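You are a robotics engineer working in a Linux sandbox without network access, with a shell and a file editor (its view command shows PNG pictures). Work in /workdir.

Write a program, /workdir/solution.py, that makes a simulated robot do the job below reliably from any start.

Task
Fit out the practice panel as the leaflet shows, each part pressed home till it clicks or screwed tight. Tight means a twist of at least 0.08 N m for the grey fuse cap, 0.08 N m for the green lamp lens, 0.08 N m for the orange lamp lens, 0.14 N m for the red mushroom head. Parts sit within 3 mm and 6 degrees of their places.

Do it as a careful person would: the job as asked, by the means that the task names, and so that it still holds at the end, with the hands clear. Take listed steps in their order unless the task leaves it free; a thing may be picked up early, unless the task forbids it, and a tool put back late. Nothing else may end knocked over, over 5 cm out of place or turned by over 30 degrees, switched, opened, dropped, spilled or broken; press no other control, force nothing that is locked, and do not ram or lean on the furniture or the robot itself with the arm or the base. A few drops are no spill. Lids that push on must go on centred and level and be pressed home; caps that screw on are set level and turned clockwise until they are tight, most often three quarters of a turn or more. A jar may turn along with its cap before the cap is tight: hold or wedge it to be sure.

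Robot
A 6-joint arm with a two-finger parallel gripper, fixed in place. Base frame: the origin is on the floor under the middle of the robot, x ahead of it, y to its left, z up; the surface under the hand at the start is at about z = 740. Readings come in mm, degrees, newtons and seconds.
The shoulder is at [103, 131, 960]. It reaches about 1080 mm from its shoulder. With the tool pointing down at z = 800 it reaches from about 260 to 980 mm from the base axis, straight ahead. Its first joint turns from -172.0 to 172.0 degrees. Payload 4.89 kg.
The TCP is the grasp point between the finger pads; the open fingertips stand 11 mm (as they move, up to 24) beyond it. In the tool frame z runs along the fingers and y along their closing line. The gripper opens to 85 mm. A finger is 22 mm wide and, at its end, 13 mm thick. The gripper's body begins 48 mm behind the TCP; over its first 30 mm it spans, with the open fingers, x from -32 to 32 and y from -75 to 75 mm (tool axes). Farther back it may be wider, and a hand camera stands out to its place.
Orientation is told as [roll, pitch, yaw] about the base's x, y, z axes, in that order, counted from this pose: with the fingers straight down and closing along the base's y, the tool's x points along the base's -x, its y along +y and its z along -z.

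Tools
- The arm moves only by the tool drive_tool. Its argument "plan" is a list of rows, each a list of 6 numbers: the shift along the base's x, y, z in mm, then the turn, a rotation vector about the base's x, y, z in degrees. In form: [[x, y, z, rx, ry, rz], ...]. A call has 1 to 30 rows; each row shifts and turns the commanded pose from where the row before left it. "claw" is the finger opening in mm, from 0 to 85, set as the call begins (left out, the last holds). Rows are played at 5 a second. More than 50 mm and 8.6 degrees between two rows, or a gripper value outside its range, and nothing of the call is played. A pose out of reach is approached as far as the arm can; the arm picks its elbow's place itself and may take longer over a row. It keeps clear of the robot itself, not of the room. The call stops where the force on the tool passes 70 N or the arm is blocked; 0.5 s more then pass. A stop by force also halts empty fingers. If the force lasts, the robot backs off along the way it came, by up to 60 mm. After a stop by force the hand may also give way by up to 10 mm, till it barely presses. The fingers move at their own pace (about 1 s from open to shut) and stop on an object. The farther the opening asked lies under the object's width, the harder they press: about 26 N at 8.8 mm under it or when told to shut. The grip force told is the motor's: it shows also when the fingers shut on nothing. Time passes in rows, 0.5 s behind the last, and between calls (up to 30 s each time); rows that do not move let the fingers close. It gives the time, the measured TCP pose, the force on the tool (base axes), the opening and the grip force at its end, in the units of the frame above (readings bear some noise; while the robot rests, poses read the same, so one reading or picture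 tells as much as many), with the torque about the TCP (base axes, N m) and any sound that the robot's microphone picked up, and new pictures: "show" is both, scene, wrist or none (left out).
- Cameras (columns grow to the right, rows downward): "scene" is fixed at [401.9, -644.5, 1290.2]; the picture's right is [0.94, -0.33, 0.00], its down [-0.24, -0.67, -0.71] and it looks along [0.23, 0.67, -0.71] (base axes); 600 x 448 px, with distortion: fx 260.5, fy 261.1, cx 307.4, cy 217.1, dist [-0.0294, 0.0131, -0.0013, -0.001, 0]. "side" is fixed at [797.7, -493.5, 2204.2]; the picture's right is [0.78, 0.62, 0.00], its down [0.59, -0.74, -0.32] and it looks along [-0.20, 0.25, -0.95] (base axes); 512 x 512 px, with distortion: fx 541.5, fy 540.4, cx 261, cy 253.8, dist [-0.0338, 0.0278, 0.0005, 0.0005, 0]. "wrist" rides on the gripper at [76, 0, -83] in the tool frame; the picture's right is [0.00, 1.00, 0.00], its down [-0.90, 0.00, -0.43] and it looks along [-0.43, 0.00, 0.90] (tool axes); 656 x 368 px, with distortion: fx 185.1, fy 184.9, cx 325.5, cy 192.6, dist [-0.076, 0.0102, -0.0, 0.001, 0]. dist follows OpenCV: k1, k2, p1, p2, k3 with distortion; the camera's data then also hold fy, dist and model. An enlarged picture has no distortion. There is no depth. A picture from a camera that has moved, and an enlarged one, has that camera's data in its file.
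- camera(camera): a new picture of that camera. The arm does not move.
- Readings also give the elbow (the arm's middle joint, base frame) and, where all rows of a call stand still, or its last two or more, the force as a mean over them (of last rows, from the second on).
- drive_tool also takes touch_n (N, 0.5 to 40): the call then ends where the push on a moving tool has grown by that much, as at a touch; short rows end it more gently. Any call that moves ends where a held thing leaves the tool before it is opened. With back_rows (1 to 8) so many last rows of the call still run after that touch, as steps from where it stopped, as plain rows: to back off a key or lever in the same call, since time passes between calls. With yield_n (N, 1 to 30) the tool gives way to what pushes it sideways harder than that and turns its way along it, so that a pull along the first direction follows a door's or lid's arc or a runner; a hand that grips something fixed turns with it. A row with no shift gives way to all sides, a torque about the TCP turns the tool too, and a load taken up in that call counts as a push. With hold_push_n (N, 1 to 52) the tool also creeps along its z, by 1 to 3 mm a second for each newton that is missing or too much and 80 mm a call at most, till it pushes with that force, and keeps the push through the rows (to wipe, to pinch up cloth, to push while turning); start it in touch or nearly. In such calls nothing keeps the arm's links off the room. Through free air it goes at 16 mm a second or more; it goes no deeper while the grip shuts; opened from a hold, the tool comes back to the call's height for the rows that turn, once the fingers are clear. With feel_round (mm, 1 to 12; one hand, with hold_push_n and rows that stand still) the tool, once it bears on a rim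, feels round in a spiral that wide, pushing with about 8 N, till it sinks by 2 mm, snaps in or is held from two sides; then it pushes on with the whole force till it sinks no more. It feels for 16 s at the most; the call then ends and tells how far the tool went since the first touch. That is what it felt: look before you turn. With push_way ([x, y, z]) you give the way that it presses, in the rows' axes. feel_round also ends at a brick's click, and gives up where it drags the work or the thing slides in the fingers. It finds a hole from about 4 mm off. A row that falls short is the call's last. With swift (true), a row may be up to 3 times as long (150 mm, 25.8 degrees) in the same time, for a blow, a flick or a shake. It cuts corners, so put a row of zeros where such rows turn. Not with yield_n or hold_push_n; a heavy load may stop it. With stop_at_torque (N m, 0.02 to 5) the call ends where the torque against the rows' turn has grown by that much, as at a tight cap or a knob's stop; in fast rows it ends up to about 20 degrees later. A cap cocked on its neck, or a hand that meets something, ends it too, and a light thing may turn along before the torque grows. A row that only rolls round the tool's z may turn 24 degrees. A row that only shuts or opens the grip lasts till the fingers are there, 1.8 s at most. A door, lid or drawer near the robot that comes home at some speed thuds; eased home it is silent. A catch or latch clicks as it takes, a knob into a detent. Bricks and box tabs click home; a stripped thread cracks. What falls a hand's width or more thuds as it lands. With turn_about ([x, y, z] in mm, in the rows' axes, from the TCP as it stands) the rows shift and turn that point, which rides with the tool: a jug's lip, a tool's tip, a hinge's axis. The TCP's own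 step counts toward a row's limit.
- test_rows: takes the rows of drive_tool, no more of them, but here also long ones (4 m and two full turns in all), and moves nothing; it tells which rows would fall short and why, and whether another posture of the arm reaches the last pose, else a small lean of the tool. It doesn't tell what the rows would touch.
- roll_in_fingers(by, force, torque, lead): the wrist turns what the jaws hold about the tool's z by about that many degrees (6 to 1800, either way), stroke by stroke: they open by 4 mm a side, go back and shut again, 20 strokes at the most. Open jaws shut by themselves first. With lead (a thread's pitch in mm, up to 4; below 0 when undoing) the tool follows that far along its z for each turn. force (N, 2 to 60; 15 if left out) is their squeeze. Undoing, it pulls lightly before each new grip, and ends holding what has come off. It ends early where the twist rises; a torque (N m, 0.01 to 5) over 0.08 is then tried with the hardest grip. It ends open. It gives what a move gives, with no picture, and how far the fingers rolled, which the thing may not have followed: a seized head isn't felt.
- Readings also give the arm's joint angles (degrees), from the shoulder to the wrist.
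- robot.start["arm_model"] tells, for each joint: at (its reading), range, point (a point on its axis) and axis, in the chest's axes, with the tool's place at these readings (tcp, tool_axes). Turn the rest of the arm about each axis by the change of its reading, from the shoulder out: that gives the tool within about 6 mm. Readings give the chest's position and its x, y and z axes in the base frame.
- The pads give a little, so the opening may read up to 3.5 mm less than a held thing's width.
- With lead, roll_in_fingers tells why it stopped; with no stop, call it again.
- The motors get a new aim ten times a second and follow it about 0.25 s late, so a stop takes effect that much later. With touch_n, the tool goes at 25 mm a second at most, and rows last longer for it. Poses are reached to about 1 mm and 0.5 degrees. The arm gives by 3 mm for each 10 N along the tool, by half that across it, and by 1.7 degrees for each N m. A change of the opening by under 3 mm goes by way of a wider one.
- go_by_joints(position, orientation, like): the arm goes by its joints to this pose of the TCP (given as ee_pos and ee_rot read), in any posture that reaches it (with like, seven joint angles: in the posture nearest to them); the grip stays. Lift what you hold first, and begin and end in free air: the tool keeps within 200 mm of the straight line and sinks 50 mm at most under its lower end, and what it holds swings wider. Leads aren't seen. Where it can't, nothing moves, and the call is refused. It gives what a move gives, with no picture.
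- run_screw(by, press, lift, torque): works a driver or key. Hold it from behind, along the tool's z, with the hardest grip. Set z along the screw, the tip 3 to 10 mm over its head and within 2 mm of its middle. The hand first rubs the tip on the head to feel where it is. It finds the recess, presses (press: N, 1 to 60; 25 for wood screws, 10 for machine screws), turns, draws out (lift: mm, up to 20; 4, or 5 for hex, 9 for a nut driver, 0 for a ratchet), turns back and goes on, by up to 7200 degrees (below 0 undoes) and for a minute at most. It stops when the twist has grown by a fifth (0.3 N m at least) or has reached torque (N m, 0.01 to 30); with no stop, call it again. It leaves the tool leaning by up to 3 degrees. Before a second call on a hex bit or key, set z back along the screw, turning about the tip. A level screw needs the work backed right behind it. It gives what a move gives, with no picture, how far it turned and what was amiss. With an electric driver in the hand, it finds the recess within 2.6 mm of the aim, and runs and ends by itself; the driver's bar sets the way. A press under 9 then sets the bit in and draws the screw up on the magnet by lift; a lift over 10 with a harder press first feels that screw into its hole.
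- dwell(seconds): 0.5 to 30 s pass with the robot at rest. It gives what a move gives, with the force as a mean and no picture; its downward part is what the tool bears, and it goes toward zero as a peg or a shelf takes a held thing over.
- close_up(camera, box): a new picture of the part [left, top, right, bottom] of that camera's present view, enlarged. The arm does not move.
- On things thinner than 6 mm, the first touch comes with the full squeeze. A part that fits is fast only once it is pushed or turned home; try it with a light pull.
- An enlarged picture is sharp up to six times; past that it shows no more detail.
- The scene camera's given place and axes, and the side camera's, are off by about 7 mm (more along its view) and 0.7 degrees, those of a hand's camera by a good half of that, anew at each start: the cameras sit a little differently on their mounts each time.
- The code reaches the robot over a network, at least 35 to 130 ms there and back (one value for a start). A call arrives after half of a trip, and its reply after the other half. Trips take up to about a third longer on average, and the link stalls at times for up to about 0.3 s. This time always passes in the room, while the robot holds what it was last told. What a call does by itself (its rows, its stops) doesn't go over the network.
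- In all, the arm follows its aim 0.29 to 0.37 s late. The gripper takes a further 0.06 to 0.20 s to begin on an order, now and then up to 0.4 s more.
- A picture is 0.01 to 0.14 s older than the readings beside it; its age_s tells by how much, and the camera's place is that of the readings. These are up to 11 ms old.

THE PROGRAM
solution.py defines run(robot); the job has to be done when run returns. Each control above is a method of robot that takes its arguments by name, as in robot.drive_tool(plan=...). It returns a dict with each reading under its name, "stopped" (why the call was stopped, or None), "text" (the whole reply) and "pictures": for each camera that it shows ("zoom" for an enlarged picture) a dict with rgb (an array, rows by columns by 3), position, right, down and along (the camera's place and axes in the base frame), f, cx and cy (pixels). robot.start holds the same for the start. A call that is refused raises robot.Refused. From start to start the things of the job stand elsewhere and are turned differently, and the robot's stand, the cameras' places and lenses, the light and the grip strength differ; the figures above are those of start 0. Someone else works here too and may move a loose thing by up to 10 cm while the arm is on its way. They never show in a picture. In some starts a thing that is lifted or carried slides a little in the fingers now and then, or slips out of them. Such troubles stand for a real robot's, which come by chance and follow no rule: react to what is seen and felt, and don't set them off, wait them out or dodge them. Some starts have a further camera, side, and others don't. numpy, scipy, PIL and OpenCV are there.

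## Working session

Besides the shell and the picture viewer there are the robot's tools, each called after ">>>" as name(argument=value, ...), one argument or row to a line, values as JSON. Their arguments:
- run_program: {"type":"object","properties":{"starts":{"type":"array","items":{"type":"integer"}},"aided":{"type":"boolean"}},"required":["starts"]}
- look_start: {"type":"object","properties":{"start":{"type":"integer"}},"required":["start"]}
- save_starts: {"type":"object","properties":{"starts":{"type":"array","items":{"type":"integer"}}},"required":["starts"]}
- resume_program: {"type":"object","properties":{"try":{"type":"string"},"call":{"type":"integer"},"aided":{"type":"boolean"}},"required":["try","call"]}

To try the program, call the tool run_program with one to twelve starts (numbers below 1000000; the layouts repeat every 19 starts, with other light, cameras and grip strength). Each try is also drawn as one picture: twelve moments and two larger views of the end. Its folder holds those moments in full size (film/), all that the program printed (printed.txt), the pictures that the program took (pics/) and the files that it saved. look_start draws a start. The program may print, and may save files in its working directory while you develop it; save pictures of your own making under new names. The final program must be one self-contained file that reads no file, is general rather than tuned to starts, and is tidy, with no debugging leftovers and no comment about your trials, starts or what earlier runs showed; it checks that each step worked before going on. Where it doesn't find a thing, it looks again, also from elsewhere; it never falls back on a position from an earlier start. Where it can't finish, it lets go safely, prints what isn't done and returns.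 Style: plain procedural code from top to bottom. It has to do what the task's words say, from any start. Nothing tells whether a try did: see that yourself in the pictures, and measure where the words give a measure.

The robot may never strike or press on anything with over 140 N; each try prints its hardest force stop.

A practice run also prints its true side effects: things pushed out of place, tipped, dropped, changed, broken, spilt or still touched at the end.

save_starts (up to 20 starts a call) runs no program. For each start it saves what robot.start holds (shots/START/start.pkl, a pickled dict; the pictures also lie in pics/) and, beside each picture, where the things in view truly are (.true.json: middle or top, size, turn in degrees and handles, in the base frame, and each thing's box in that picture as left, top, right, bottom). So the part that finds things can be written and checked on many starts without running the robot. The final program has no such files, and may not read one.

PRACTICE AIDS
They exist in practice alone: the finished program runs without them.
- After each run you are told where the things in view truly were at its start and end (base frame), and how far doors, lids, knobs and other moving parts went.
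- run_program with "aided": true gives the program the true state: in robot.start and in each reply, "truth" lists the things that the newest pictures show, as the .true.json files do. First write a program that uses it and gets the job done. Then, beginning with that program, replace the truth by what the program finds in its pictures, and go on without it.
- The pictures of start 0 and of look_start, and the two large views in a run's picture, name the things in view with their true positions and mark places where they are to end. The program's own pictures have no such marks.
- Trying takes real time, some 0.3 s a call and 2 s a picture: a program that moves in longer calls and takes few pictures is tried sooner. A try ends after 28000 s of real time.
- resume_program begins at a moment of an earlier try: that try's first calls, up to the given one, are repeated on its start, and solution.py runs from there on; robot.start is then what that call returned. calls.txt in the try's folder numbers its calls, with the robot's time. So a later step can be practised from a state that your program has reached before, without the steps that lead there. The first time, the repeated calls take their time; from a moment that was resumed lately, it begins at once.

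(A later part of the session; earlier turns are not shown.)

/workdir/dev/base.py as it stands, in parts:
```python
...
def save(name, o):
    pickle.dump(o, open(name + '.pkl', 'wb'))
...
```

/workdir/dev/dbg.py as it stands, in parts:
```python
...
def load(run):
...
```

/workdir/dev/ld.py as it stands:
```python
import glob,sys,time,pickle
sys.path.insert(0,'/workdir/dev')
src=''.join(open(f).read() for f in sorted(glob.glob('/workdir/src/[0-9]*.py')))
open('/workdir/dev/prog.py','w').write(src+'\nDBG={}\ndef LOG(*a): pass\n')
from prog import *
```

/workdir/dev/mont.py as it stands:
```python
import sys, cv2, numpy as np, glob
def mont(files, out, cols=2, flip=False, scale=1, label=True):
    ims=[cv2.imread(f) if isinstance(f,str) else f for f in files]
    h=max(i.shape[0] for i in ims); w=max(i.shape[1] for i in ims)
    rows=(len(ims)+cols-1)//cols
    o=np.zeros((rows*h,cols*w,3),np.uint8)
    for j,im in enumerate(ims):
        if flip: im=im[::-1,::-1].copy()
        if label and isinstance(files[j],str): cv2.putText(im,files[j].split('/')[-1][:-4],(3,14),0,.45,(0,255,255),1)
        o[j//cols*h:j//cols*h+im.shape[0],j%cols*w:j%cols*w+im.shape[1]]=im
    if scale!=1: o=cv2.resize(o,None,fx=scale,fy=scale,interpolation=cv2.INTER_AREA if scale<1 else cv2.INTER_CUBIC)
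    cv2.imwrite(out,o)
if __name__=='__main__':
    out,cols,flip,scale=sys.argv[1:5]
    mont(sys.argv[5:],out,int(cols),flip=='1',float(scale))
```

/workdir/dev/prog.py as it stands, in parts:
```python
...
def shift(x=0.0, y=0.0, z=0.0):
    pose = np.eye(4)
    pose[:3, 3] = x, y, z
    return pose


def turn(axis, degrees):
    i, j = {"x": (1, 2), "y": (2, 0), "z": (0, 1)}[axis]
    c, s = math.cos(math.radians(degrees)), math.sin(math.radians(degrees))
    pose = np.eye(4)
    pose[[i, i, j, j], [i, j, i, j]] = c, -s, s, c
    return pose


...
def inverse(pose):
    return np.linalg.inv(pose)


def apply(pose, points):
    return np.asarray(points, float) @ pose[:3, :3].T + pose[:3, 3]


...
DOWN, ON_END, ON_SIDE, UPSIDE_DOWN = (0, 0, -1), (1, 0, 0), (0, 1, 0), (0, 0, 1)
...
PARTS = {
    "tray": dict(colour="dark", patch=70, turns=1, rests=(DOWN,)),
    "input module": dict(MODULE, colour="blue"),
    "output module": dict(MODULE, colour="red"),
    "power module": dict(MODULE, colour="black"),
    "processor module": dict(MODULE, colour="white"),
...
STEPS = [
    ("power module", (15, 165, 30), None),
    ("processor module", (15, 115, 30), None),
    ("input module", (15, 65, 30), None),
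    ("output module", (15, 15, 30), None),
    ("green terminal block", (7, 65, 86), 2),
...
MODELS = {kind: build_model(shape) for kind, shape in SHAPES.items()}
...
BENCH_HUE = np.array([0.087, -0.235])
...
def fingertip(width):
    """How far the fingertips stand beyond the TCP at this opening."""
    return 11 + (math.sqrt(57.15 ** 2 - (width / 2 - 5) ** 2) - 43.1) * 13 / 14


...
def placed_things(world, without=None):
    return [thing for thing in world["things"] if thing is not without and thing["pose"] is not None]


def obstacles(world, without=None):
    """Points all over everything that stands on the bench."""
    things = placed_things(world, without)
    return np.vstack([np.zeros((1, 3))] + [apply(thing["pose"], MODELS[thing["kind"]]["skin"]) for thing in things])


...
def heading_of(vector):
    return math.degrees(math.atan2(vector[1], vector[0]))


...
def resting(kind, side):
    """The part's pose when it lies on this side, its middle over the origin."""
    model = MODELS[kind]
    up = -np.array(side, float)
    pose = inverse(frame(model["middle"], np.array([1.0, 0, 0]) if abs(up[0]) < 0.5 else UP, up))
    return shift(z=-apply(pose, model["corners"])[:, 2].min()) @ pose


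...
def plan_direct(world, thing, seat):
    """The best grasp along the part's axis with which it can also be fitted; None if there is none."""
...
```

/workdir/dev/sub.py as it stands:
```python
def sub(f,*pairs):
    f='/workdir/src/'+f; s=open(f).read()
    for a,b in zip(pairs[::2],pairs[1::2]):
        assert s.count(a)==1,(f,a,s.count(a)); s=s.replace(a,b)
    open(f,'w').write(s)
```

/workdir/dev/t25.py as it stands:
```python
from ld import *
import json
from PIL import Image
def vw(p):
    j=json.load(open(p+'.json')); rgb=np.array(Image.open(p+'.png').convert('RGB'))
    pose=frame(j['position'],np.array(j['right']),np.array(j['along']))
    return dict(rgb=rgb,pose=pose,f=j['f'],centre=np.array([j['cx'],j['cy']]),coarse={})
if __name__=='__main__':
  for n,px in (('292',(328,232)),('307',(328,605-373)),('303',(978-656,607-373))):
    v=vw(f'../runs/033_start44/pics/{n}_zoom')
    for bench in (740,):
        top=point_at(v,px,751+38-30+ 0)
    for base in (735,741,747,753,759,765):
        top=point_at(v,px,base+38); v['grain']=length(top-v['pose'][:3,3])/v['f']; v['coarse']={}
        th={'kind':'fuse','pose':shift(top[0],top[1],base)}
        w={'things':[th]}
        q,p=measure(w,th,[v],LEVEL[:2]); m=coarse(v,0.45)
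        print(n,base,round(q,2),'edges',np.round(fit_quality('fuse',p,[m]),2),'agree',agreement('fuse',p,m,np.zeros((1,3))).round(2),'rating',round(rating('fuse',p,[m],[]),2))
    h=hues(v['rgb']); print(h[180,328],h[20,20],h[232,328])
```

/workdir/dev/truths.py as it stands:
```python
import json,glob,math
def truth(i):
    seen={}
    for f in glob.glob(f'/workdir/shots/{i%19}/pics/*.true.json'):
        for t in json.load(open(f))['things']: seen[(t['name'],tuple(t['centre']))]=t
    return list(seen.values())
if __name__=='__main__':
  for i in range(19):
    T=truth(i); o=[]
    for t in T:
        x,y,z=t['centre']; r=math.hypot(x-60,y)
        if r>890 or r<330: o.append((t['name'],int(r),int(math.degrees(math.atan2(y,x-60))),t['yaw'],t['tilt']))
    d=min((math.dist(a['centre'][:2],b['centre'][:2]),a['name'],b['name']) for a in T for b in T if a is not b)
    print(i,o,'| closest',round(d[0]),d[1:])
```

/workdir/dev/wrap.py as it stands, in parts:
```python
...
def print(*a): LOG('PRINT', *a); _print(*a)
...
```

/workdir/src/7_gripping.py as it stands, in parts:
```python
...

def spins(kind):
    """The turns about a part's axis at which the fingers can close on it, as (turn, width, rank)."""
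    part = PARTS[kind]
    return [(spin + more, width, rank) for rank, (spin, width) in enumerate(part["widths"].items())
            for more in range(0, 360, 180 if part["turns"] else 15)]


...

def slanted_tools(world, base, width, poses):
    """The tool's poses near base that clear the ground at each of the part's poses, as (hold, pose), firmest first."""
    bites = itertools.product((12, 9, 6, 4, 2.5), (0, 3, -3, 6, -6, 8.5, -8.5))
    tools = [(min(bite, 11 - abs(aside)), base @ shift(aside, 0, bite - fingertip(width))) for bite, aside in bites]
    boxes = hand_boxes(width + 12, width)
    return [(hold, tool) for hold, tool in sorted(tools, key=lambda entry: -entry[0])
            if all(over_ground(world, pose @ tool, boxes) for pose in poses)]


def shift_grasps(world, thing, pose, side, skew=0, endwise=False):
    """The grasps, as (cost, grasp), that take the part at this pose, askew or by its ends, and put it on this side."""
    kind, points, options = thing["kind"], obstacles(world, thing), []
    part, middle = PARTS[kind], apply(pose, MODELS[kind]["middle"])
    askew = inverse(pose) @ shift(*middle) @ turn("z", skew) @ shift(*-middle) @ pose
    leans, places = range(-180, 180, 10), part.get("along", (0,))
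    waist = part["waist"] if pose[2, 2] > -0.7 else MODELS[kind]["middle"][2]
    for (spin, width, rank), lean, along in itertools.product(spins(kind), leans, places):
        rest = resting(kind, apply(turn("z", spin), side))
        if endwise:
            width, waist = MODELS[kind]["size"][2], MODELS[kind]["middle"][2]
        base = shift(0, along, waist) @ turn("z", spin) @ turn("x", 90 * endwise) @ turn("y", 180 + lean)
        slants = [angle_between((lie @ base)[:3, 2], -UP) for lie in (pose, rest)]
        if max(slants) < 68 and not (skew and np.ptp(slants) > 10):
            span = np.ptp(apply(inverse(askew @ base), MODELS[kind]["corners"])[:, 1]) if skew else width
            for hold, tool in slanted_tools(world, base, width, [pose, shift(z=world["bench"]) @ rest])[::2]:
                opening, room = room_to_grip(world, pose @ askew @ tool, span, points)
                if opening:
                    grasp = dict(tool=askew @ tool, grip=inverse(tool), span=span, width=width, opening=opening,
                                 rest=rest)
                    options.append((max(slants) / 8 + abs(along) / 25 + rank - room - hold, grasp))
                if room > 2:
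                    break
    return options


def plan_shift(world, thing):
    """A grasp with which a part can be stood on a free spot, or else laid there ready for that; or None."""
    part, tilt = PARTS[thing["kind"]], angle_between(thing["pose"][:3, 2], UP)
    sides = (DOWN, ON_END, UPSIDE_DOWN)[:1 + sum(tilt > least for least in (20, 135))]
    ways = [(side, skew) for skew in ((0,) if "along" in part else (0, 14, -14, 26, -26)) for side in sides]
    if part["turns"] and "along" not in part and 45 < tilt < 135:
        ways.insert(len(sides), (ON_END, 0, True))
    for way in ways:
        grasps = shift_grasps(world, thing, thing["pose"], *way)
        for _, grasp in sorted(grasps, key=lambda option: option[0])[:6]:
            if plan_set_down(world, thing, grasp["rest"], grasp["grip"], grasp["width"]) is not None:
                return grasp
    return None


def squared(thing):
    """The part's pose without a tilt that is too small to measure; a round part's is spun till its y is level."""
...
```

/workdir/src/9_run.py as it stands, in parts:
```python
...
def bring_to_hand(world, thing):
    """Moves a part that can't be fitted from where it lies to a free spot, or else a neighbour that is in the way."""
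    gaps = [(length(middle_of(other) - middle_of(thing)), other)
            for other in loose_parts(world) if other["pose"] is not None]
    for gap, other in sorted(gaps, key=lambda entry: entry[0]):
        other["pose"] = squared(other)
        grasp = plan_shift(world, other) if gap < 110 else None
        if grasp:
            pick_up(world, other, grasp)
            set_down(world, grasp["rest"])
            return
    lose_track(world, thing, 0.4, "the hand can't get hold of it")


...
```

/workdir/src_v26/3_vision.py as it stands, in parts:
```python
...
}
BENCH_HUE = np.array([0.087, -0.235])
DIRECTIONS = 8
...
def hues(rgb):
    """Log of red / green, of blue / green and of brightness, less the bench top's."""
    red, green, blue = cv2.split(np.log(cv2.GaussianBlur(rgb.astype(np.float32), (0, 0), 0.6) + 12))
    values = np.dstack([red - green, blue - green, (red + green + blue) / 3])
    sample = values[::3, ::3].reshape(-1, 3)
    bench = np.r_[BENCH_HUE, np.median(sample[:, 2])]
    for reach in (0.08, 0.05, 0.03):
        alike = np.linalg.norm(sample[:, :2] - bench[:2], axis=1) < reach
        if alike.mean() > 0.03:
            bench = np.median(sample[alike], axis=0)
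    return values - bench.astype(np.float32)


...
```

```bash
cd /workdir/dev; cat > t27.py <<'E'
from ld import *
from PIL import Image
import os
def tone(f):
    rgb=np.array(Image.open(f).convert('RGB'))
    red, green, blue = cv2.split(np.log(cv2.GaussianBlur(rgb.astype(np.float32), (0, 0), 0.6) + 12))
    values = np.dstack([red - green, blue - green, (red + green + blue) / 3])
    sample = values[::3, ::3].reshape(-1, 3)
    bench = np.r_[BENCH_HUE, np.median(sample[:, 2])];sh=0
    for reach in (0.08, 0.05, 0.03):
        alike = np.linalg.norm(sample[:, :2] - bench[:2], axis=1) < reach
        if alike.mean() > 0.03:
            bench = np.median(sample[alike], axis=0);sh=alike.mean()
    return np.r_[bench,sh]
seen=set()
for run in sorted(glob.glob('../runs/*'),reverse=True):
    s=run.split('start')[-1]
    if s in seen: continue
    fs=sorted(glob.glob(f'{run}/pics/*_zoom.png'),key=lambda f:int(os.path.basename(f).split('_')[0]))
    if len(fs)<30: continue
    seen.add(s)
    w=glob.glob(f'{run}/pics/000_wrist.png')+glob.glob(f'../shots/{s}/pics/*wrist.png')
    o=np.array([tone(f) for f in fs[10:60:5]])
    print(run[8:],'wrist0',tone(w[0]).round(2) if w else None,'first',tone(fs[0]).round(2),'later',np.median(o[o[:,3]>0],0).round(2))
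E
python3 t27.py; grep -n "hues(\|feature_maps(" ../src/*.py
```

```text
033_start49 wrist0 [ 0.09 -0.26  5.    0.11] first [ 0.09 -0.26  4.88  0.2 ] later [ 0.08 -0.24  4.87  0.5 ]
033_start47 wrist0 [ 0.09 -0.23  5.05  0.18] first [ 0.1  -0.24  4.87  0.29] later [ 0.09 -0.22  4.87  0.6 ]
033_start46 wrist0 [ 0.07 -0.26  5.25  0.09] first [ 0.07 -0.26  5.17  0.16] later [ 0.05 -0.19  4.92  0.6 ]
033_start45 wrist0 [ 0.08 -0.24  5.    0.17] first [ 0.09 -0.24  4.94  0.26] later [ 0.08 -0.23  4.77  0.56]
033_start44 wrist0 [ 0.08 -0.25  5.    0.16] first [ 0.08 -0.25  4.92  0.27] later [ 0.08 -0.25  4.83  0.52]
033_start42 wrist0 [ 0.05 -0.25  5.23  0.11] first [ 0.04 -0.21  4.93  0.25] later [ 0.02 -0.2   4.93  0.48]
032_start41 wrist0 [ 0.09 -0.27  4.86  0.11] first [ 0.09 -0.27  4.96  0.2 ] later [ 0.09 -0.25  4.8   0.46]
032_start40 wrist0 [ 0.1  -0.25  4.93  0.22] first [ 0.1  -0.25  4.88  0.34] later [ 0.1  -0.25  4.83  0.45]
032_start39 wrist0 [ 0.06 -0.21  5.05  0.23] first [ 0.07 -0.24  4.91  0.35] later [ 0.07 -0.24  4.84  0.53]
032_start38 wrist0 [ 0.06 -0.22  4.91  0.23] first [ 0.06 -0.24  4.87  0.42] later [ 0.06 -0.24  4.75  0.51]
032_start37 wrist0 [ 0.08 -0.24  4.96  0.14] first [ 0.08 -0.24  4.82  0.24] later [ 0.08 -0.23  4.8   0.49]
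032_start36 wrist0 [ 0.08 -0.18  5.05  0.23] first [ 0.09 -0.21  4.93  0.34] later [ 0.09 -0.2   4.79  0.56]
031_start6 wrist0 [ 0.05 -0.22  4.99  0.2 ] first [ 0.05 -0.22  4.88  0.23] later [ 0.06 -0.21  4.86  0.5 ]
031_start2 wrist0 [ 0.07 -0.23  5.03  0.2 ] first [ 0.08 -0.24  4.96  0.37] later [ 0.07 -0.23  4.9   0.53]
031_start13 wrist0 [ 0.1  -0.23  4.94  0.16] first [ 0.1  -0.24  4.94  0.26] later [ 0.1  -0.22  4.92  0.49]
031_start10 wrist0 [ 0.08 -0.24  4.97  0.17] first [ 0.08 -0.24  4.9   0.23] later [ 0.09 -0.24  4.84  0.5 ]
029_start17 wrist0 [ 0.07 -0.24  4.89  0.2 ] first [ 0.06 -0.23  4.83  0.35] later [ 0.07 -0.24  4.79  0.59]
028_start1 wrist0 [ 0.08 -0.25  4.89  0.25] first [ 0.08 -0.26  4.85  0.32] later [ 0.08 -0.25  4.81  0.3 ]
027_start12 wrist0 [ 0.1  -0.26  5.    0.17] first [ 0.1  -0.24  5.04  0.37] later [ 0.1  -0.25  4.95  0.32]
026_start9 wrist0 [ 0.1  -0.27  4.93  0.15] first [ 0.11 -0.28  4.94  0.18] later [ 0.11 -0.26  4.79  0.51]
026_start5 wrist0 [ 0.07 -0.23  5.02  0.12] first [ 0.07 -0.24  4.97  0.21] later [ 0.08 -0.22  4.83  0.48]
026_start14 wrist0 [ 0.08 -0.26  5.14  0.2 ] first [ 0.09 -0.27  5.07  0.22] later [ 0.08 -0.25  5.04  0.51]
025_start8 wrist0 [ 0.07 -0.24  4.92  0.2 ] first [ 0.08 -0.24  4.87  0.31] later [ 0.08 -0.24  4.92  0.53]
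025_start3 wrist0 [ 0.1  -0.26  4.95  0.2 ] first [ 0.1  -0.26  4.79  0.26] later [ 0.1  -0.25  4.86  0.55]
025_start15 wrist0 [ 0.07 -0.25  4.96  0.15] first [ 0.08 -0.25  4.75  0.23] later [ 0.07 -0.24  4.77  0.43]
025_start11 wrist0 [ 0.09 -0.25  5.03  0.14] first [ 0.09 -0.25  4.94  0.16] later [ 0.1  -0.24  4.81  0.49]
024_start35 wrist0 [ 0.07 -0.26  4.9   0.16] first [ 0.07 -0.27  4.85  0.23] later [ 0.08 -0.26  4.61  0.52]
024_start34 wrist0 [ 0.08 -0.19  4.96  0.24] first [ 0.08 -0.21  4.9   0.35] later [ 0.08 -0.2   4.89  0.57]
024_start33 wrist0 [ 0.03 -0.22  4.88  0.23] first [ 0.04 -0.23  4.85  0.31] later [ 0.03 -0.22  4.86  0.57]
024_start32 wrist0 [ 0.06 -0.24  5.08  0.2 ] first [ 0.07 -0.26  4.91  0.28] later [ 0.06 -0.25  4.95  0.53]
024_start29 wrist0 [ 0.08 -0.23  5.07  0.2 ] first [ 0.09 -0.25  4.92  0.37] later [ 0.09 -0.25  4.85  0.55]
024_start26 wrist0 [ 0.06 -0.21  5.02  0.16] first [ 0.07 -0.22  4.94  0.26] later [ 0.05 -0.2   4.79  0.61]
../src/3_vision.py:47:def hues(rgb):
../src/3_vision.py:60:def feature_maps(rgb):
../src/3_vision.py:69:    red, blue, light = cv2.split(hues(rgb))
../src/3_vision.py:82:                                     grain=view["grain"] / scale, tones=tones(rgb), maps=feature_maps(rgb), coarse={})
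../src/6_finding.py:174:        light = hues(view["rgb"])[..., 2]
```

```bash
cd /workdir; python3 - <<'E'
import sys; sys.path.insert(0,'dev')
from sub import sub
sub('3_vision.py','BENCH_HUE = np.array([0.087, -0.235])','BENCH_TONE = np.array([0.087, -0.235, 4.86])',
'''less the bench top's."""''','''less the bench top's, or less its usual ones."""''',
'''    sample = values[::3, ::3].reshape(-1, 3)
    bench = np.r_[BENCH_HUE, np.median(sample[:, 2])]
''','''    sample, bench = values[::3, ::3].reshape(-1, 3), BENCH_TONE
''')
E
cd dev; python3 t25.py | grep " 741"; cd ..; grep -h -A3 "left the tool" runs/0[23]*/log.txt | cut -c1-230 | head -90
```

```text
292 741 0.79 edges [0.78] agree [[0.7  0.84]] rating 0.81
307 741 0.77 edges [0.76] agree [[0.66 0.83]] rating 0.79
303 741 0.76 edges [0.75] agree [[0.63 0.79]] rating 0.77
424s c221 p58   ! drive_tool stopped in row 10: the held thing left the tool; the commanded pose is now the measured one None [681.50 -136.50 861.70] [0.10 0.10 -0.90] 0.10
427s c221 p58 PRINT relay: it slipped out of the fingers
435s c228 p61 search False [[0.72 relay]] [[788.29 -221.49 760.61] [0.00 0.00 1.00]]
435s c228 p61 grasp relay [788.29 -221.49 740.11] 21 33.00
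--
518s c260 p60   ! drive_tool stopped in row 1: the held thing left the tool; the commanded pose is now the measured one None [873.00 -149.30 852.90] [-0.90 0.20 -1.20] 0.10
536s c266 p63 search False [[0.68 relay]] [[871.91 -150.37 760.60] [0.00 0.00 1.00]]
536s c266 p63 shift relay [871.91 -150.37 760.60] [0.00 0.00 1.00] 28 28 40.00 0.00
545s c268 p64 hover 0.76 [0.28 0.07 0.00 0.00 0.00 -0.75]
--
731s c379 p78   ! drive_tool stopped in row 5: the held thing left the tool; the commanded pose is now the measured one None [876.50 -148.00 851.70] [0.00 0.20 -0.20] 0.00
733s c379 p78 PRINT relay: it slipped out of the fingers
753s c386 p81 search False [[0.70 relay]] [[875.35 -148.39 760.60] [0.00 0.00 1.00]]
753s c386 p81 grasp relay [875.35 -148.39 740.10] 28 40.00
--
268s c123 p38   ! drive_tool stopped in row 12: the held thing left the tool; the commanded pose is now the measured one thud [719.40 120.60 892.70] [-0.60 -1.10 -1.00] 0.00
271s c123 p38 PRINT output module: it slipped out of the fingers
280s c130 p41 search False [[0.73 output module]] [[777.75 105.48 772.28] [0.00 0.00 1.00]]
280s c130 p41 grasp output module [777.75 105.48 740.28] 56 68.00
--
200s c79 p29   ! drive_tool stopped in row 5: the held thing left the tool; the commanded pose is now the measured one None [676.50 185.30 864.20] [0.00 0.40 -0.10] 0.00
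202s c79 p29 PRINT processor module: it slipped out of the fingers
212s c85 p32 search 3 [[processor module [[676.94 185.05 768.95] [0.00 0.00 1.00]]]] 2.18
212s c85 p32 grasp processor module [676.94 185.05 768.95] [0.00 0.00 1.00] 56 56 68.00 0.00
--
239s c100 p32   ! drive_tool stopped in row 10: the held thing left the tool; the commanded pose is now the measured one None [595.20 238.50 931.60] [0.20 -1.80 -1.10] 0.00
242s c100 p32 PRINT input module: it slipped out of the fingers
249s c106 p35 search 3 [[input module [[646.11 540.09 755.27] [0.00 -1.00 0.00]]]] 1.78
249s c106 p35 shift input module [646.11 540.09 755.27] [0.00 -1.00 0.00] 56 56 68.00 40.00
--
546s c237 p48   ! drive_tool stopped in row 8: the held thing left the tool; the commanded pose is now the measured one None [853.40 539.40 912.10] [0.10 -0.90 -0.60] 0.00
549s c237 p48 PRINT duct cover: it slipped out of the fingers
557s c243 p51 search 3 [[duct cover [[869.84 529.71 745.01] [0.00 0.00 1.00]]]] 3.06
557s c243 p51 shift duct cover [869.84 529.71 745.01] [0.00 0.00 1.00] 31 31 43.00 20.00
--
616s c269 p54   ! drive_tool stopped in row 12: the held thing left the tool; the commanded pose is now the measured one thud [706.70 330.00 899.90] [-0.20 0.20 0.10] 0.10
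620s c269 p54 PRINT duct cover: it slipped out of the fingers
628s c275 p57 search 3 [[duct cover [[684.43 441.79 745.01] [0.00 0.00 1.00]]]] 2.24
628s c275 p57 grasp duct cover [684.43 441.79 745.01] [0.00 0.00 1.00] 31 31 38.00 0.00
--
205s c81 p32   ! drive_tool stopped in row 5: the held thing left the tool; the commanded pose is now the measured one None [549.50 652.40 865.60] [0.60 -0.20 -0.60] 0.00
207s c81 p32 PRINT processor module: it slipped out of the fingers
226s c88 p35 search 3 [[processor module [[550.52 654.02 769.09] [0.00 0.00 1.00]]]] 2.75
226s c88 p35 grasp processor module [550.52 654.02 769.09] [0.00 0.00 1.00] 56 56 68.00 0.00
--
569s c243 p64   ! drive_tool stopped in row 18: the held thing left the tool; the commanded pose is now the measured one None [284.40 662.60 911.00] [-1.70 0.70 0.60] 0.10
574s c243 p64 PRINT relay: it slipped out of the fingers
576s c244 p64 short 4 [-5.29 2.95 0.37 0.17 0.13 -0.08] [73.50 48.90 0.00 44.70 84.10 118.80 19.90]
581s c249 p67 search 3 [[relay None]] 0.93
--
1548s c732 p162   ! drive_tool stopped in row 4: the held thing left the tool; the commanded pose is now the measured one None [325.40 748.00 778.00] [0.40 -0.30 0.20] 0.00
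1552s c732 p162 PRINT duct cover: it slipped out of the fingers
1573s c739 p165 search 3 [[relay None] [duct cover [[318.75 751.20 745.19] [0.00 0.00 1.00]]]] 7.33
1573s c739 p165 shift duct cover [318.75 751.20 745.19] [0.00 0.00 1.00] 31 31 43.00 0.00
--
230s c95 p37   ! drive_tool stopped in row 5: the held thing left the tool; the commanded pose is now the measured one thud, thud [501.10 497.30 865.00] [-0.10 0.30 0.30] 0.00
232s c95 p37 PRINT processor module: it slipped out of the fingers
240s c101 p40 search 3 [[processor module None]] 0.34
281s c122 p50 short 7 [-1.98 4.43 1.96 0.10 0.05 0.33] [-29.20 30.10 0.00 63.50 105.30 97.90 -30.30]
--
848s c308 p114   ! drive_tool stopped in row 9: the held thing left the tool; the commanded pose is now the measured one thud [578.30 423.70 924.40] [1.60 -1.50 0.90] 0.00
851s c308 p114 PRINT output module: it slipped out of the fingers
859s c314 p117 search 3 [[processor module None] [output module [[560.97 547.24 772.14] [0.00 0.00 1.00]]]] 3.41
872s c320 p120 grasp output module [560.95 547.58 772.14] [0.00 0.00 1.00] 56 56 68.00 0.00
--
166s c63 p28   ! drive_tool stopped in row 5: the held thing left the tool; the commanded pose is now the measured one None [567.50 511.30 863.50] [-0.80 0.60 -0.80] 0.00
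168s c63 p28 PRINT power module: it slipped out of the fingers
176s c69 p31 search 3 [[power module [[550.62 446.72 755.15] [0.00 -1.00 0.00]]]] 8.13
192s c75 p34 shift power module [550.36 446.81 754.38] [0.00 -1.00 0.01] 56 56 68.00 0.71
--
272s c119 p39   ! drive_tool stopped in row 5: the held thing left the tool; the commanded pose is now the measured one None [778.90 299.40 865.80] [0.30 0.20 -0.10] 0.00
274s c119 p39 PRINT processor module: it slipped out of the fingers
285s c125 p42 search 3 [[processor module [[828.05 299.86 768.40] [-1.00 0.00 0.00]]]] 2.33
298s c131 p45 shift processor module [828.24 300.00 768.40] [1.00 0.00 0.00] 30 30 42.00 0.00
--
428s c188 p52   ! drive_tool stopped in row 5: the held thing left the tool; the commanded pose is now the measured one None [488.70 514.70 866.50] [-0.30 0.90 -1.00] 0.00
430s c188 p52 PRINT input module: it slipped out of the fingers
437s c194 p55 search 3 [[input module [[472.65 502.82 772.40] [0.00 0.00 1.00]]]] 2.59
450s c200 p58 grasp input module [472.37 503.24 772.40] [0.00 0.00 1.00] 56 56 68.00 0.00
--
587s c264 p65   ! drive_tool stopped in row 8: the held thing left the tool; the commanded pose is now the measured one None [679.50 -84.80 870.40] [-0.70 2.10 2.00] 0.10
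590s c264 p65 PRINT orange terminal block: it slipped out of the fingers
597s c269 p67 short 6 [4.60 -0.97 2.37 -0.12 -0.17 -0.12] [-38.40 41.50 0.00 52.30 75.70 65.40 -90.50]
597s c270 p68 search 3 [[orange terminal block [[737.59 -211.07 752.70] [0.00 0.00 1.00]]]] 1.21
```

```bash
cd /workdir; grep -l "view is left out" runs/*/printed.txt; awk '{print}' runs/033_start49/calls.txt | sed -n '150,200p' | tr '\n' ';'; ls runs/033_start49/film
```

```text
runs/020_start15/printed.txt
runs/023_start0/printed.txt
runs/023_start14/printed.txt
runs/023_start17/printed.txt
runs/033_start49/printed.txt
150 366.8 s drive_tool;151 368.2 s drive_tool;152 369.6 s drive_tool;153 371.1 s drive_tool;154 372.9 s drive_tool;155 379.5 s drive_tool;156 379.7 s close_up;157 382.6 s drive_tool;158 385.8 s drive_tool;159 387.4 s drive_tool;160 389.0 s drive_tool;161 392.7 s drive_tool;162 392.8 s close_up;163 394.5 s drive_tool;164 400.5 s drive_tool;165 401.9 s drive_tool;166 403.2 s drive_tool;167 404.6 s drive_tool;168 406.4 s drive_tool;169 408.4 s drive_tool;170 414.6 s drive_tool;171 414.7 s close_up;172 417.8 s drive_tool;173 421.2 s drive_tool;174 422.7 s drive_tool;175 424.6 s drive_tool;176 427.5 s drive_tool;177 427.6 s close_up;178 429.3 s drive_tool;179 432.9 s drive_tool;180 434.3 s drive_tool;181 435.7 s drive_tool;182 437.1 s drive_tool;183 438.6 s drive_tool;184 440.4 s drive_tool;185 445.8 s drive_tool;186 445.9 s close_up;187 449.7 s drive_tool;188 451.1 s drive_tool;189 452.5 s drive_tool;190 453.9 s drive_tool;191 457.0 s drive_tool;192 459.2 s drive_tool;193 460.8 s drive_tool;194 464.0 s drive_tool;195 464.1 s close_up;196 465.8 s drive_tool;197 469.4 s drive_tool;198 470.8 s drive_tool;199 472.1 s drive_tool;200 473.5 s drive_tool;00_0s.png
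01_56s.png
02_119s.png
03_206s.png
04_298s.png
05_461s.png
06_632s.png
07_1023s.png
08_1206s.png
09_1409s.png
10_1744s.png
11_2010s.png
```

```bash
cd /workdir; for r in 020_start15 023_start0 023_start14 023_start17; do echo == $r; grep -h "view is left" runs/$r/printed.txt | sort | uniq -c| cut -c1-200; done; grep -h -B4 -A3 "row 1: the held" runs/0[123]*/log.txt | cut -c1-230 | head -70; sed -n '200,260p' runs/033_start49/calls.txt | tr '\n' ';'
```

```text
== 020_start15
      1 A view is left out: the hand fell short of its goal
== 023_start0
      1 A view is left out: no clear way for the hand
== 023_start14
      1 A view is left out: no clear way for the hand
== 023_start17
      1 A view is left out: no clear way for the hand
504s c251 p59 shift relay [873.02 -150.75 760.60] [0.00 0.00 1.00] 28 28 40.00 0.00
506s c253 p60 hover 0.76 [0.62 0.20 0.00 0.00 0.00 0.13]
516s c258 p60 gripped 28.10 41.10 [0.10 -0.20 0.30] [0.26 0.06 -0.09 -0.23 -0.16 -0.03]
518s c259 p60 PRINT relay: it slipped out of the fingers
518s c260 p60   ! drive_tool stopped in row 1: the held thing left the tool; the commanded pose is now the measured one None [873.00 -149.30 852.90] [-0.90 0.20 -1.20] 0.10
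536s c266 p63 search False [[0.68 relay]] [[871.91 -150.37 760.60] [0.00 0.00 1.00]]
536s c266 p63 shift relay [871.91 -150.37 760.60] [0.00 0.00 1.00] 28 28 40.00 0.00
545s c268 p64 hover 0.76 [0.28 0.07 0.00 0.00 0.00 -0.75]
200 473.5 s drive_tool;201 475.3 s drive_tool;202 477.1 s drive_tool;203 479.7 s drive_tool;204 479.8 s close_up;205 484.0 s drive_tool;206 485.4 s drive_tool;207 486.7 s drive_tool;208 488.1 s drive_tool;209 491.1 s drive_tool;210 493.7 s drive_tool;211 495.3 s drive_tool;212 498.3 s drive_tool;213 498.4 s close_up;214 500.2 s drive_tool;215 503.1 s drive_tool;216 504.5 s drive_tool;217 505.9 s drive_tool;218 507.3 s drive_tool;219 508.8 s drive_tool;220 510.6 s drive_tool;221 513.2 s drive_tool;222 513.3 s close_up;223 517.4 s drive_tool;224 518.8 s drive_tool;225 520.2 s drive_tool;226 521.5 s drive_tool;227 524.5 s drive_tool;228 526.7 s drive_tool;229 528.3 s drive_tool;230 534.3 s drive_tool;231 534.4 s close_up;232 536.1 s drive_tool;233 540.3 s drive_tool;234 541.7 s drive_tool;235 543.1 s drive_tool;236 544.5 s drive_tool;237 546.2 s drive_tool;238 548.2 s drive_tool;239 553.5 s drive_tool;240 557.6 s drive_tool;241 557.8 s close_up;242 560.7 s drive_tool;243 562.0 s drive_tool;244 563.5 s drive_tool;245 565.1 s drive_tool;246 569.0 s drive_tool;247 569.1 s close_up;248 570.8 s drive_tool;249 574.4 s drive_tool;250 575.8 s drive_tool;251 577.1 s drive_tool;252 578.5 s drive_tool;253 580.3 s drive_tool;254 582.1 s drive_tool;255 587.5 s drive_tool;256 588.4 s drive_tool;257 590.5 s drive_tool;258 590.6 s close_up;259 593.1 s drive_tool;260 593.3 s close_up;
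```

View /workdir/runs/033_start49/film.png

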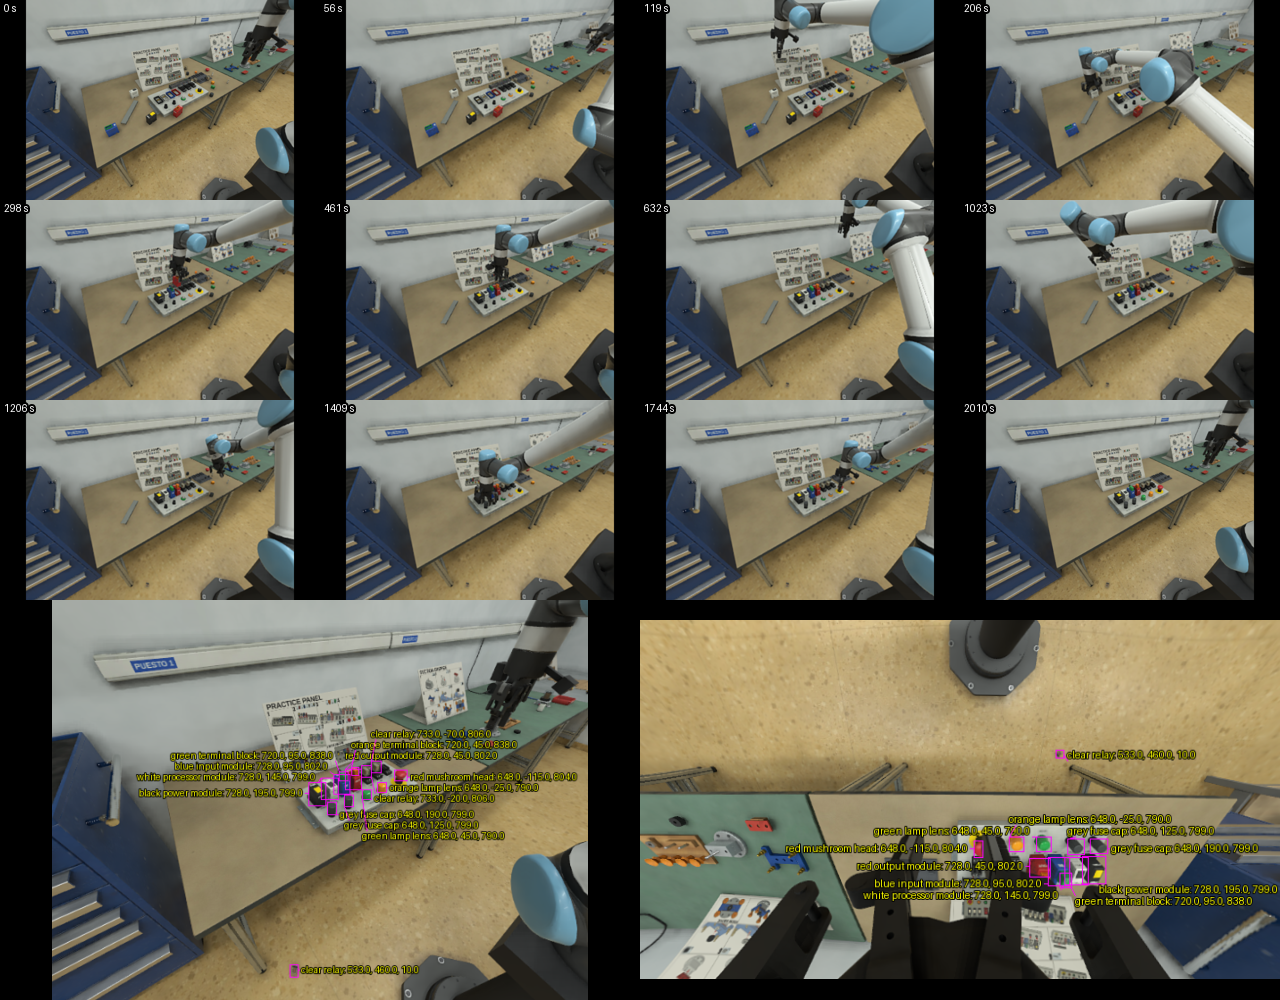

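```bash
cd /workdir; cp -r src src_final_a; python3 - <<'E'
import sys; sys.path.insert(0,'dev')
from sub import sub
sub('7_gripping.py',
'''def spins(kind):''','''# How far the fingertips may go past the part's waist in a grasp that only shifts it.
FIRM_BITES, SHALLOW_BITES = (12, 9, 6, 4, 2.5), (0, -2, -4.5, -7, -9)


def spins(kind):''',
'''def slanted_tools(world, base, width, poses):''','''def slanted_tools(world, base, width, poses, bites):''',
'''    bites = itertools.product((12, 9, 6, 4, 2.5), (0, 3, -3, 6, -6, 8.5, -8.5))
    tools = [(min(bite, 11 - abs(aside)), base @ shift(aside, 0, bite - fingertip(width))) for bite, aside in bites]
''','''    tools = [(min(bite, 11 - abs(aside)), base @ shift(aside, 0, bite - fingertip(width)))
             for bite, aside in itertools.product(bites, (0, 3, -3, 6, -6, 8.5, -8.5))]
''',
'''def shift_grasps(world, thing, pose, side, skew=0, endwise=False):''','''def shift_grasps(world, thing, pose, side, skew=0, endwise=False, bites=FIRM_BITES):''',
'''            for hold, tool in slanted_tools(world, base, width, [pose, shift(z=world["bench"]) @ rest])[::2]:''',
'''            for hold, tool in slanted_tools(world, base, width, [pose, shift(z=world["bench"]) @ rest], bites)[::2]:''',
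'''def plan_shift(world, thing):''','''def plan_shift(world, thing, bites):''',
'''    sides = (DOWN, ON_END, UPSIDE_DOWN)[:1 + sum(tilt > least for least in (20, 135))]
''','''    bites = [bite for bite in bites if bite + MODELS[thing["kind"]]["size"].min() / 2 >= 6]
    sides = (DOWN, ON_END, UPSIDE_DOWN)[:1 + sum(tilt > least for least in (20, 135))]
''',
'''        grasps = shift_grasps(world, thing, thing["pose"], *way)''','''        grasps = shift_grasps(world, thing, thing["pose"], *way, bites=bites)''')
sub('9_run.py','''    for gap, other in sorted(gaps, key=lambda entry: entry[0]):
        other["pose"] = squared(other)
        grasp = plan_shift(world, other) if gap < 110 else None
''','''    for bites, (gap, other) in itertools.product((FIRM_BITES, SHALLOW_BITES), sorted(gaps, key=lambda entry: entry[0])):
        other["pose"] = squared(other)
        grasp = plan_shift(world, other, bites) if gap < 110 else None
''')
E
cat dev/dbg.py; python3 - <<'E'
import pickle
for run,w,i in pickle.load(open('/tmp/cases.pkl','rb')):
    print(run,list(w),[(t['kind'],t['fitted'],t['pose'] is not None) for t in w['things']], w['panel']['pose'][:3,3],w['shoulder'])
E
```

```text
from ld import *
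from mont import mont
from truths import truth
from t1 import drawm
np.set_printoptions(suppress=True,linewidth=200,precision=2)
def load(run):
    D=pickle.load(open(f'/workdir/runs/{run}/dbg.pkl','rb'))
    pics=sorted(glob.glob(f'/workdir/runs/{run}/pics/*zoom.png'),key=lambda p:int(p.split('/')[-1].split('_')[0]))
    def fill(o):
        if isinstance(o,dict):
            if 'n' in o and 'hand' in o:
                o['rgb']=cv2.imread(pics[o['n']])[...,::-1].copy(); o['coarse']={}
            else:
                for v in o.values(): fill(v)
        elif isinstance(o,list):
            for v in o: fill(v)
    fill(D); w=D['world']
    if 'panel' in w: w['panel']=w['things'][0]
    return D

def recal(run):
    D=load(run); w=D['world']; V=D['views']; n0=D['over'][0]['n']+1; n1=D['survey'][0]['n']; views=V[n0:n1]
    import os
    f=f'/workdir/runs/{run}/recal.pkl'
    if not os.path.exists(f):
        w['mount']=inverse(views[0]['hand'])@views[0]['pose']; calibrate(w,views); pickle.dump((w['mount'],w['panel']['pose']),open(f,'wb'))
    w['mount'],w['panel']['pose']=pickle.load(open(f,'rb')); w['bench']=w['panel']['pose'][2,3]
    for v in V+D['survey']+D['over']: v['pose']=v['hand']@w['mount']
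    return D

NAMES={'white fuse':'fuse','black power module':'power module','white processor module':'processor module','blue input module':'input module','red output module':'output module','clear relay':'relay','grey fuse cap':'fuse cap','green lamp lens':'green lens','orange lamp lens':'orange lens','red mushroom head':'mushroom head'}
def true_things(i):
    return [dict(kind=NAMES.get(t['name'],t['name']),pose=shift(*t['centre'][:2],t['foot_top_z'][0])@turn('z',t['yaw']+90),tilt=t['tilt'],centre=np.array(t['centre'])) for t in truth(i)]
def samples(kind,pose,view):
    m=MODELS[kind]; eye=apply(inverse(pose),view['pose'][:3,3]); f=m['faces']
    k=((unit(eye-f[:,:3])*f[:,3:]).sum(1)>.3)&~hidden(m,f[:,:3],eye); px=pixel(view,apply(pose,f[:,:3])); k&=in_picture(view,px)
    px=px[k].round().astype(int); return m['colours'][k],hues(view['rgb'])[px[:,1],px[:,0]]
026_start12 ['reading', 'bench', 'opening', 'things', 'doubted', 'tried', 'held', 'latched', 'shoulder', 'mount', 'panel', 'leaflet', 'area'] [('panel', False, True), ('leaflet', False, True), ('tray', False, True), ('power module', True, True), ('processor module', False, False), ('input module', True, True), ('output module', True, True), ('green terminal block', True, True), ('orange terminal block', True, True), ('relay', False, True), ('relay', True, True), ('relay', False, True), ('duct cover', False, True), ('fuse', False, True), ('fuse', False, True), ('fuse cap', False, True), ('fuse cap', False, True), ('mushroom head', False, True), ('orange lens', False, True), ('green lens', False, True)] [513.08200118 179.78941596 740.28268842] [ 6.000e+01 -2.000e-01  9.598e+02]
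026_start5 ['reading', 'bench', 'opening', 'things', 'doubted', 'tried', 'held', 'latched', 'shoulder', 'mount', 'panel', 'leaflet', 'area'] [('panel', False, True), ('leaflet', False, True), ('tray', False, True), ('power module', True, True), ('processor module', False, True), ('input module', False, True), ('output module', False, True), ('green terminal block', False, True), ('orange terminal block', False, True), ('relay', False, True), ('relay', False, True), ('relay', False, True), ('duct cover', False, True), ('fuse', False, True), ('fuse', False, True), ('fuse cap', False, True), ('fuse cap', False, True), ('mushroom head', False, True), ('orange lens', False, True), ('green lens', False, True)] [612.87217502  79.94463526 740.30587965] [6.000e+01 2.000e-01 9.599e+02]
026_start1 ['reading', 'bench', 'opening', 'things', 'doubted', 'tried', 'held', 'latched', 'shoulder', 'mount', 'panel', 'leaflet', 'area'] [('panel', False, True), ('leaflet', False, True), ('tray', False, True), ('power module', True, True), ('processor module', True, True), ('input module', True, True), ('output module', True, True), ('green terminal block', False, True), ('orange terminal block', False, True), ('relay', False, True), ('relay', False, True), ('relay', False, True), ('duct cover', False, True), ('fuse', False, True), ('fuse', False, True), ('fuse cap', False, True), ('fuse cap', False, True), ('mushroom head', False, True), ('orange lens', False, True), ('green lens', False, True)] [563.05924807 -19.93720839 740.15278387] [ 6.01e+01 -1.00e-01  9.60e+02]
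026_start17 ['reading', 'bench', 'opening', 'things', 'doubted', 'tried', 'held', 'latched', 'shoulder', 'mount', 'panel', 'leaflet', 'area'] [('panel', False, True), ('leaflet', False, True), ('tray', False, True), ('power module', True, True), ('processor module', True, True), ('input module', True, True), ('output module', True, True), ('green terminal block', True, True), ('orange terminal block', True, True), ('relay', False, True), ('relay', False, True), ('relay', True, True), ('duct cover', False, True), ('fuse', False, True), ('fuse', False, True), ('fuse cap', False, True), ('fuse cap', False, True), ('mushroom head', False, True), ('orange lens', False, True), ('green lens', False, True)] [612.87548188  29.74344925 740.14730454] [ 60.1   0.  960. ]
```

```bash
cd /workdir/dev; cat > t28.py <<'E'
from dbg import *
from scipy.spatial import cKDTree
cases=pickle.load(open('/tmp/cases.pkl','rb'))
def stage(w0,k):
    w=dict(w0); P=w0['things'][0]; w['things']=[P,w0['things'][1],w0['things'][2]]; w['panel']=P; w['tried']=[]; w['doubted']=[]
    for i,(kind,place,_) in enumerate(STEPS):
        t=dict(w0['things'][3+i])
        if i<k: t.update(pose=P['pose']@shift(*place),fitted=True)
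        elif t['fitted'] or t['pose'] is None or t['pose'][2,3]>760: t.update(pose=None,fitted=False)
        w['things'].append(t)
    return w,w['things'][3+k]
def inside_any(pts,things):
    for t in things:
        m=MODELS[t['kind']]; p=apply(inverse(t['pose']),pts)
        for pl,s in zip(m['planes'],m['spheres']):
            if np.linalg.norm(p.mean(0)-s[:3])<s[3]+120 and ((p@pl[:,:3].T+pl[:,3]).max(1)<-0.2).any(): return True
    return False
def sample(rng,w,thing):
    kind=thing['kind']; others=placed_things(w,thing)
    while True:
        side=PARTS[kind]['rests'][rng.integers(len(PARTS[kind]['rests']))]
        loc=(rng.uniform(-100,95),rng.uniform(-195,195),30.0)
        pose=w['panel']['pose']@shift(*loc)@turn('z',rng.uniform(0,360))@resting(kind,side)
        pts=apply(shift(z=.3)@pose,MODELS[kind]['skin'])
        if inside_any(pts,others): continue
        o=obstacles(w,thing); o=o[(o[:,2]>w['bench']+31)&(np.linalg.norm(o-pts.mean(0),axis=1)<110)]
        if len(o) and inside_any(o,[dict(kind=kind,pose=pose)]): continue
        return pose,side,loc
if __name__=='__main__':
    rng=np.random.default_rng(int(sys.argv[1])); T=time.time()
    while time.time()-T<float(sys.argv[2]):
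        k=rng.choice([int(a) for a in sys.argv[3].split(',')]); c=rng.integers(4)
        w,thing=stage(cases[c][1],k); thing['pose']=None
        pose,side,loc=sample(rng,w,thing); thing['pose']=pose; thing['pose']=squared(thing); t0=time.time()
        res='direct' if plan_direct(w,thing,w['panel']['pose']@shift(*STEPS[k][1])) else 'firm' if plan_shift(w,thing,FIRM_BITES) else 'shallow' if plan_shift(w,thing,SHALLOW_BITES) else 'NONE'
        print(res,thing['kind'].replace(' ','_'),k,c,side,np.round(loc[:2]),round(heading_of((inverse(w['panel']['pose'])@pose)[:3,2 if abs(pose[2,2])<.5 else 0])),round(time.time()-t0,1),flush=True)
E
export OMP_NUM_THREADS=1 OPENBLAS_NUM_THREADS=1; python3 t28.py 1 200 6,7,8 > /tmp/mc1.txt & sleep 2; python3 t28.py 2 200 1,2,3,4,5,10,12,14,15,16 > /tmp/mc2.txt; wait; cat /tmp/mc1.txt /tmp/mc2.txt | awk '{print $2,$1}' | sort | uniq -c; grep -h NONE /tmp/mc1.txt /tmp/mc2.txt
```

```text
      1 fuse direct
      1 fuse_cap direct
      1 input_module direct
      1 input_module firm
      1 orange_lens NONE
      1 orange_lens direct
      2 orange_lens firm
      1 orange_lens shallow
      3 output_module firm
      1 processor_module firm
     13 relay direct
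     38 relay firm
      1 relay shallow
NONE orange_lens 15 3 (1, 0, 0) [65. 62.] 80 128.6
```

```bash
cd /workdir; for n in 240 246 257 259; do ls runs/033_start49/pics/ | grep -E "^($n|$((n+1)))_zoom.json" | while read f; do echo $f; cat runs/033_start49/pics/$f | cut -c1-150; echo; done; done; python3 -c "
from PIL import Image
ims=[Image.open(f'runs/033_start49/pics/{n}_zoom.png').convert('RGB') for n in ('002','247','258','260')]
W,H=656,373
o=Image.new('RGB',(2*W,2*H))
for k,i in enumerate(ims): o.paste(i,((k%2)*W,(k//2)*H))
o.save('/tmp/a.png')
"
```

```text
258_zoom.json
{"position": [735.1, 7.9, 953.1], "right": [1.0, -0.0055, 0.0012], "down": [-0.0055, -0.9018, 0.4321], "along": [-0.0012, -0.4321, -0.9019], "f": 876.
Traceback (most recent call last):
  File "<string>", line 3, in <module>
    ims=[Image.open(f'runs/033_start49/pics/{n}_zoom.png').convert('RGB') for n in ('002','247','258','260')]
         ~~~~~~~~~~^^^^^^^^^^^^^^^^^^^^^^^^^^^^^^^^^^^^^^^
FileNotFoundError: [Errno 2] No such file or directory: 'runs/033_start49/pics/247_zoom.png'
```

View /tmp/a.png

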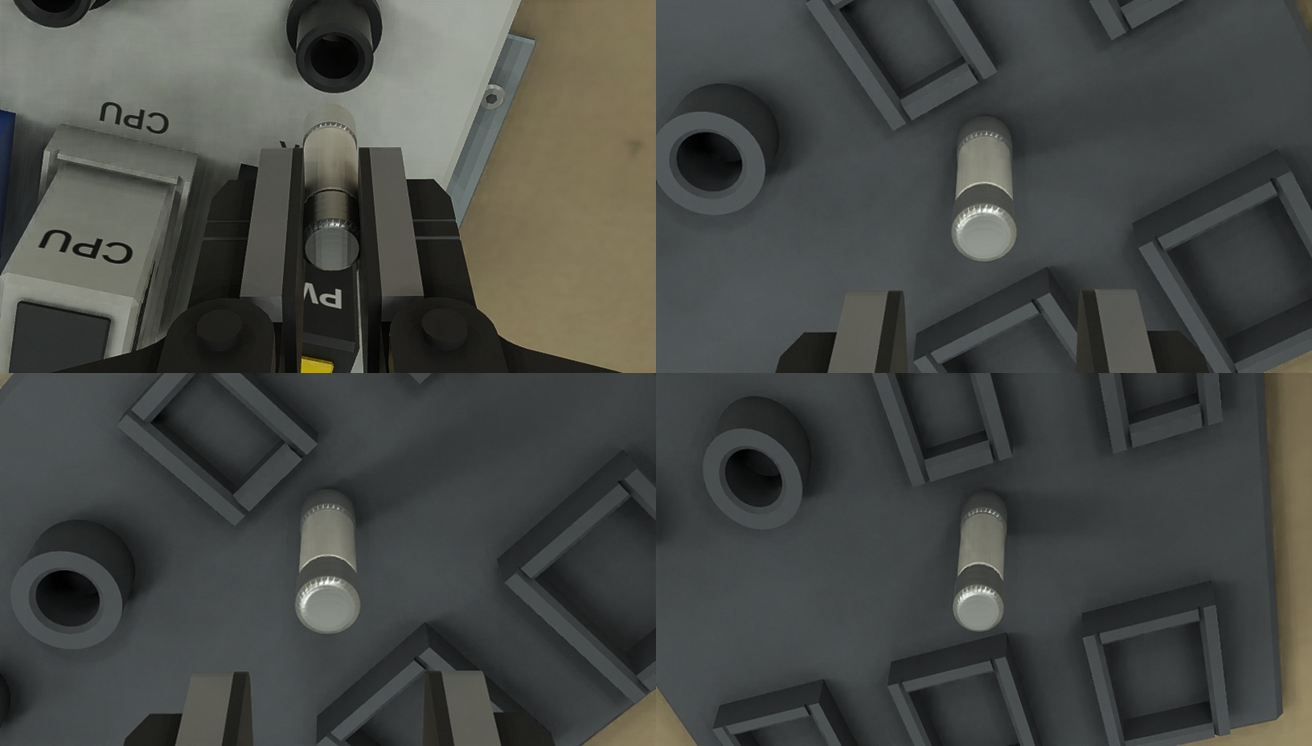

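```bash
cd /workdir; python3 - <<'E'
import glob,json,os
fs=sorted(glob.glob('runs/033_start49/pics/*_zoom.json'),key=lambda f:int(os.path.basename(f).split('_')[0]))
for f in fs:
    n=int(os.path.basename(f).split('_')[0])
    if 190<n<285: j=json.load(open(f)); print(n,j['position'],j['along'])
E
sed -n '256,290p' runs/033_start49/calls.txt | tr '\n' ';'
```

```text
193 [546.2, 256.5, 956.8] [0.2698, 0.3165, -0.9094]
203 [511.0, 287.0, 872.9] [0.7898, 0.4538, -0.4127]
209 [558.7, 314.2, 918.0] [0.375, 0.2146, -0.9018]
219 [721.2, 121.8, 980.8] [-0.0004, -0.4316, -0.902]
229 [775.9, -135.1, 923.8] [0.0435, -0.4319, -0.9009]
238 [733.4, 57.7, 947.0] [0.0034, -0.4332, -0.9013]
248 [771.8, -255.5, 923.5] [-0.1762, -0.3938, -0.9021]
258 [735.1, 7.9, 953.1] [-0.0012, -0.4321, -0.9019]
267 [1023.1, -309.1, 951.6] [-0.0955, -0.0096, -0.9954]
278 [588.7, 340.6, 970.5] [0.088, 0.0264, -0.9958]
256 588.4 s drive_tool;257 590.5 s drive_tool;258 590.6 s close_up;259 593.1 s drive_tool;260 593.3 s close_up;261 599.7 s drive_tool;262 599.8 s close_up;263 602.0 s drive_tool;264 602.1 s close_up;265 604.6 s drive_tool;266 604.7 s close_up;267 606.8 s drive_tool;268 606.9 s close_up;269 609.4 s drive_tool;270 609.5 s close_up;271 611.6 s drive_tool;272 611.8 s close_up;273 617.9 s drive_tool;274 618.0 s close_up;275 624.1 s drive_tool;276 624.3 s close_up;277 627.0 s drive_tool;278 627.1 s close_up;279 629.3 s drive_tool;280 629.4 s close_up;281 632.2 s drive_tool;282 632.3 s close_up;283 638.5 s drive_tool;284 638.6 s close_up;285 640.8 s drive_tool;286 640.9 s close_up;287 642.8 s drive_tool;288 642.9 s close_up;289 645.7 s drive_tool;290 645.8 s close_up;
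```

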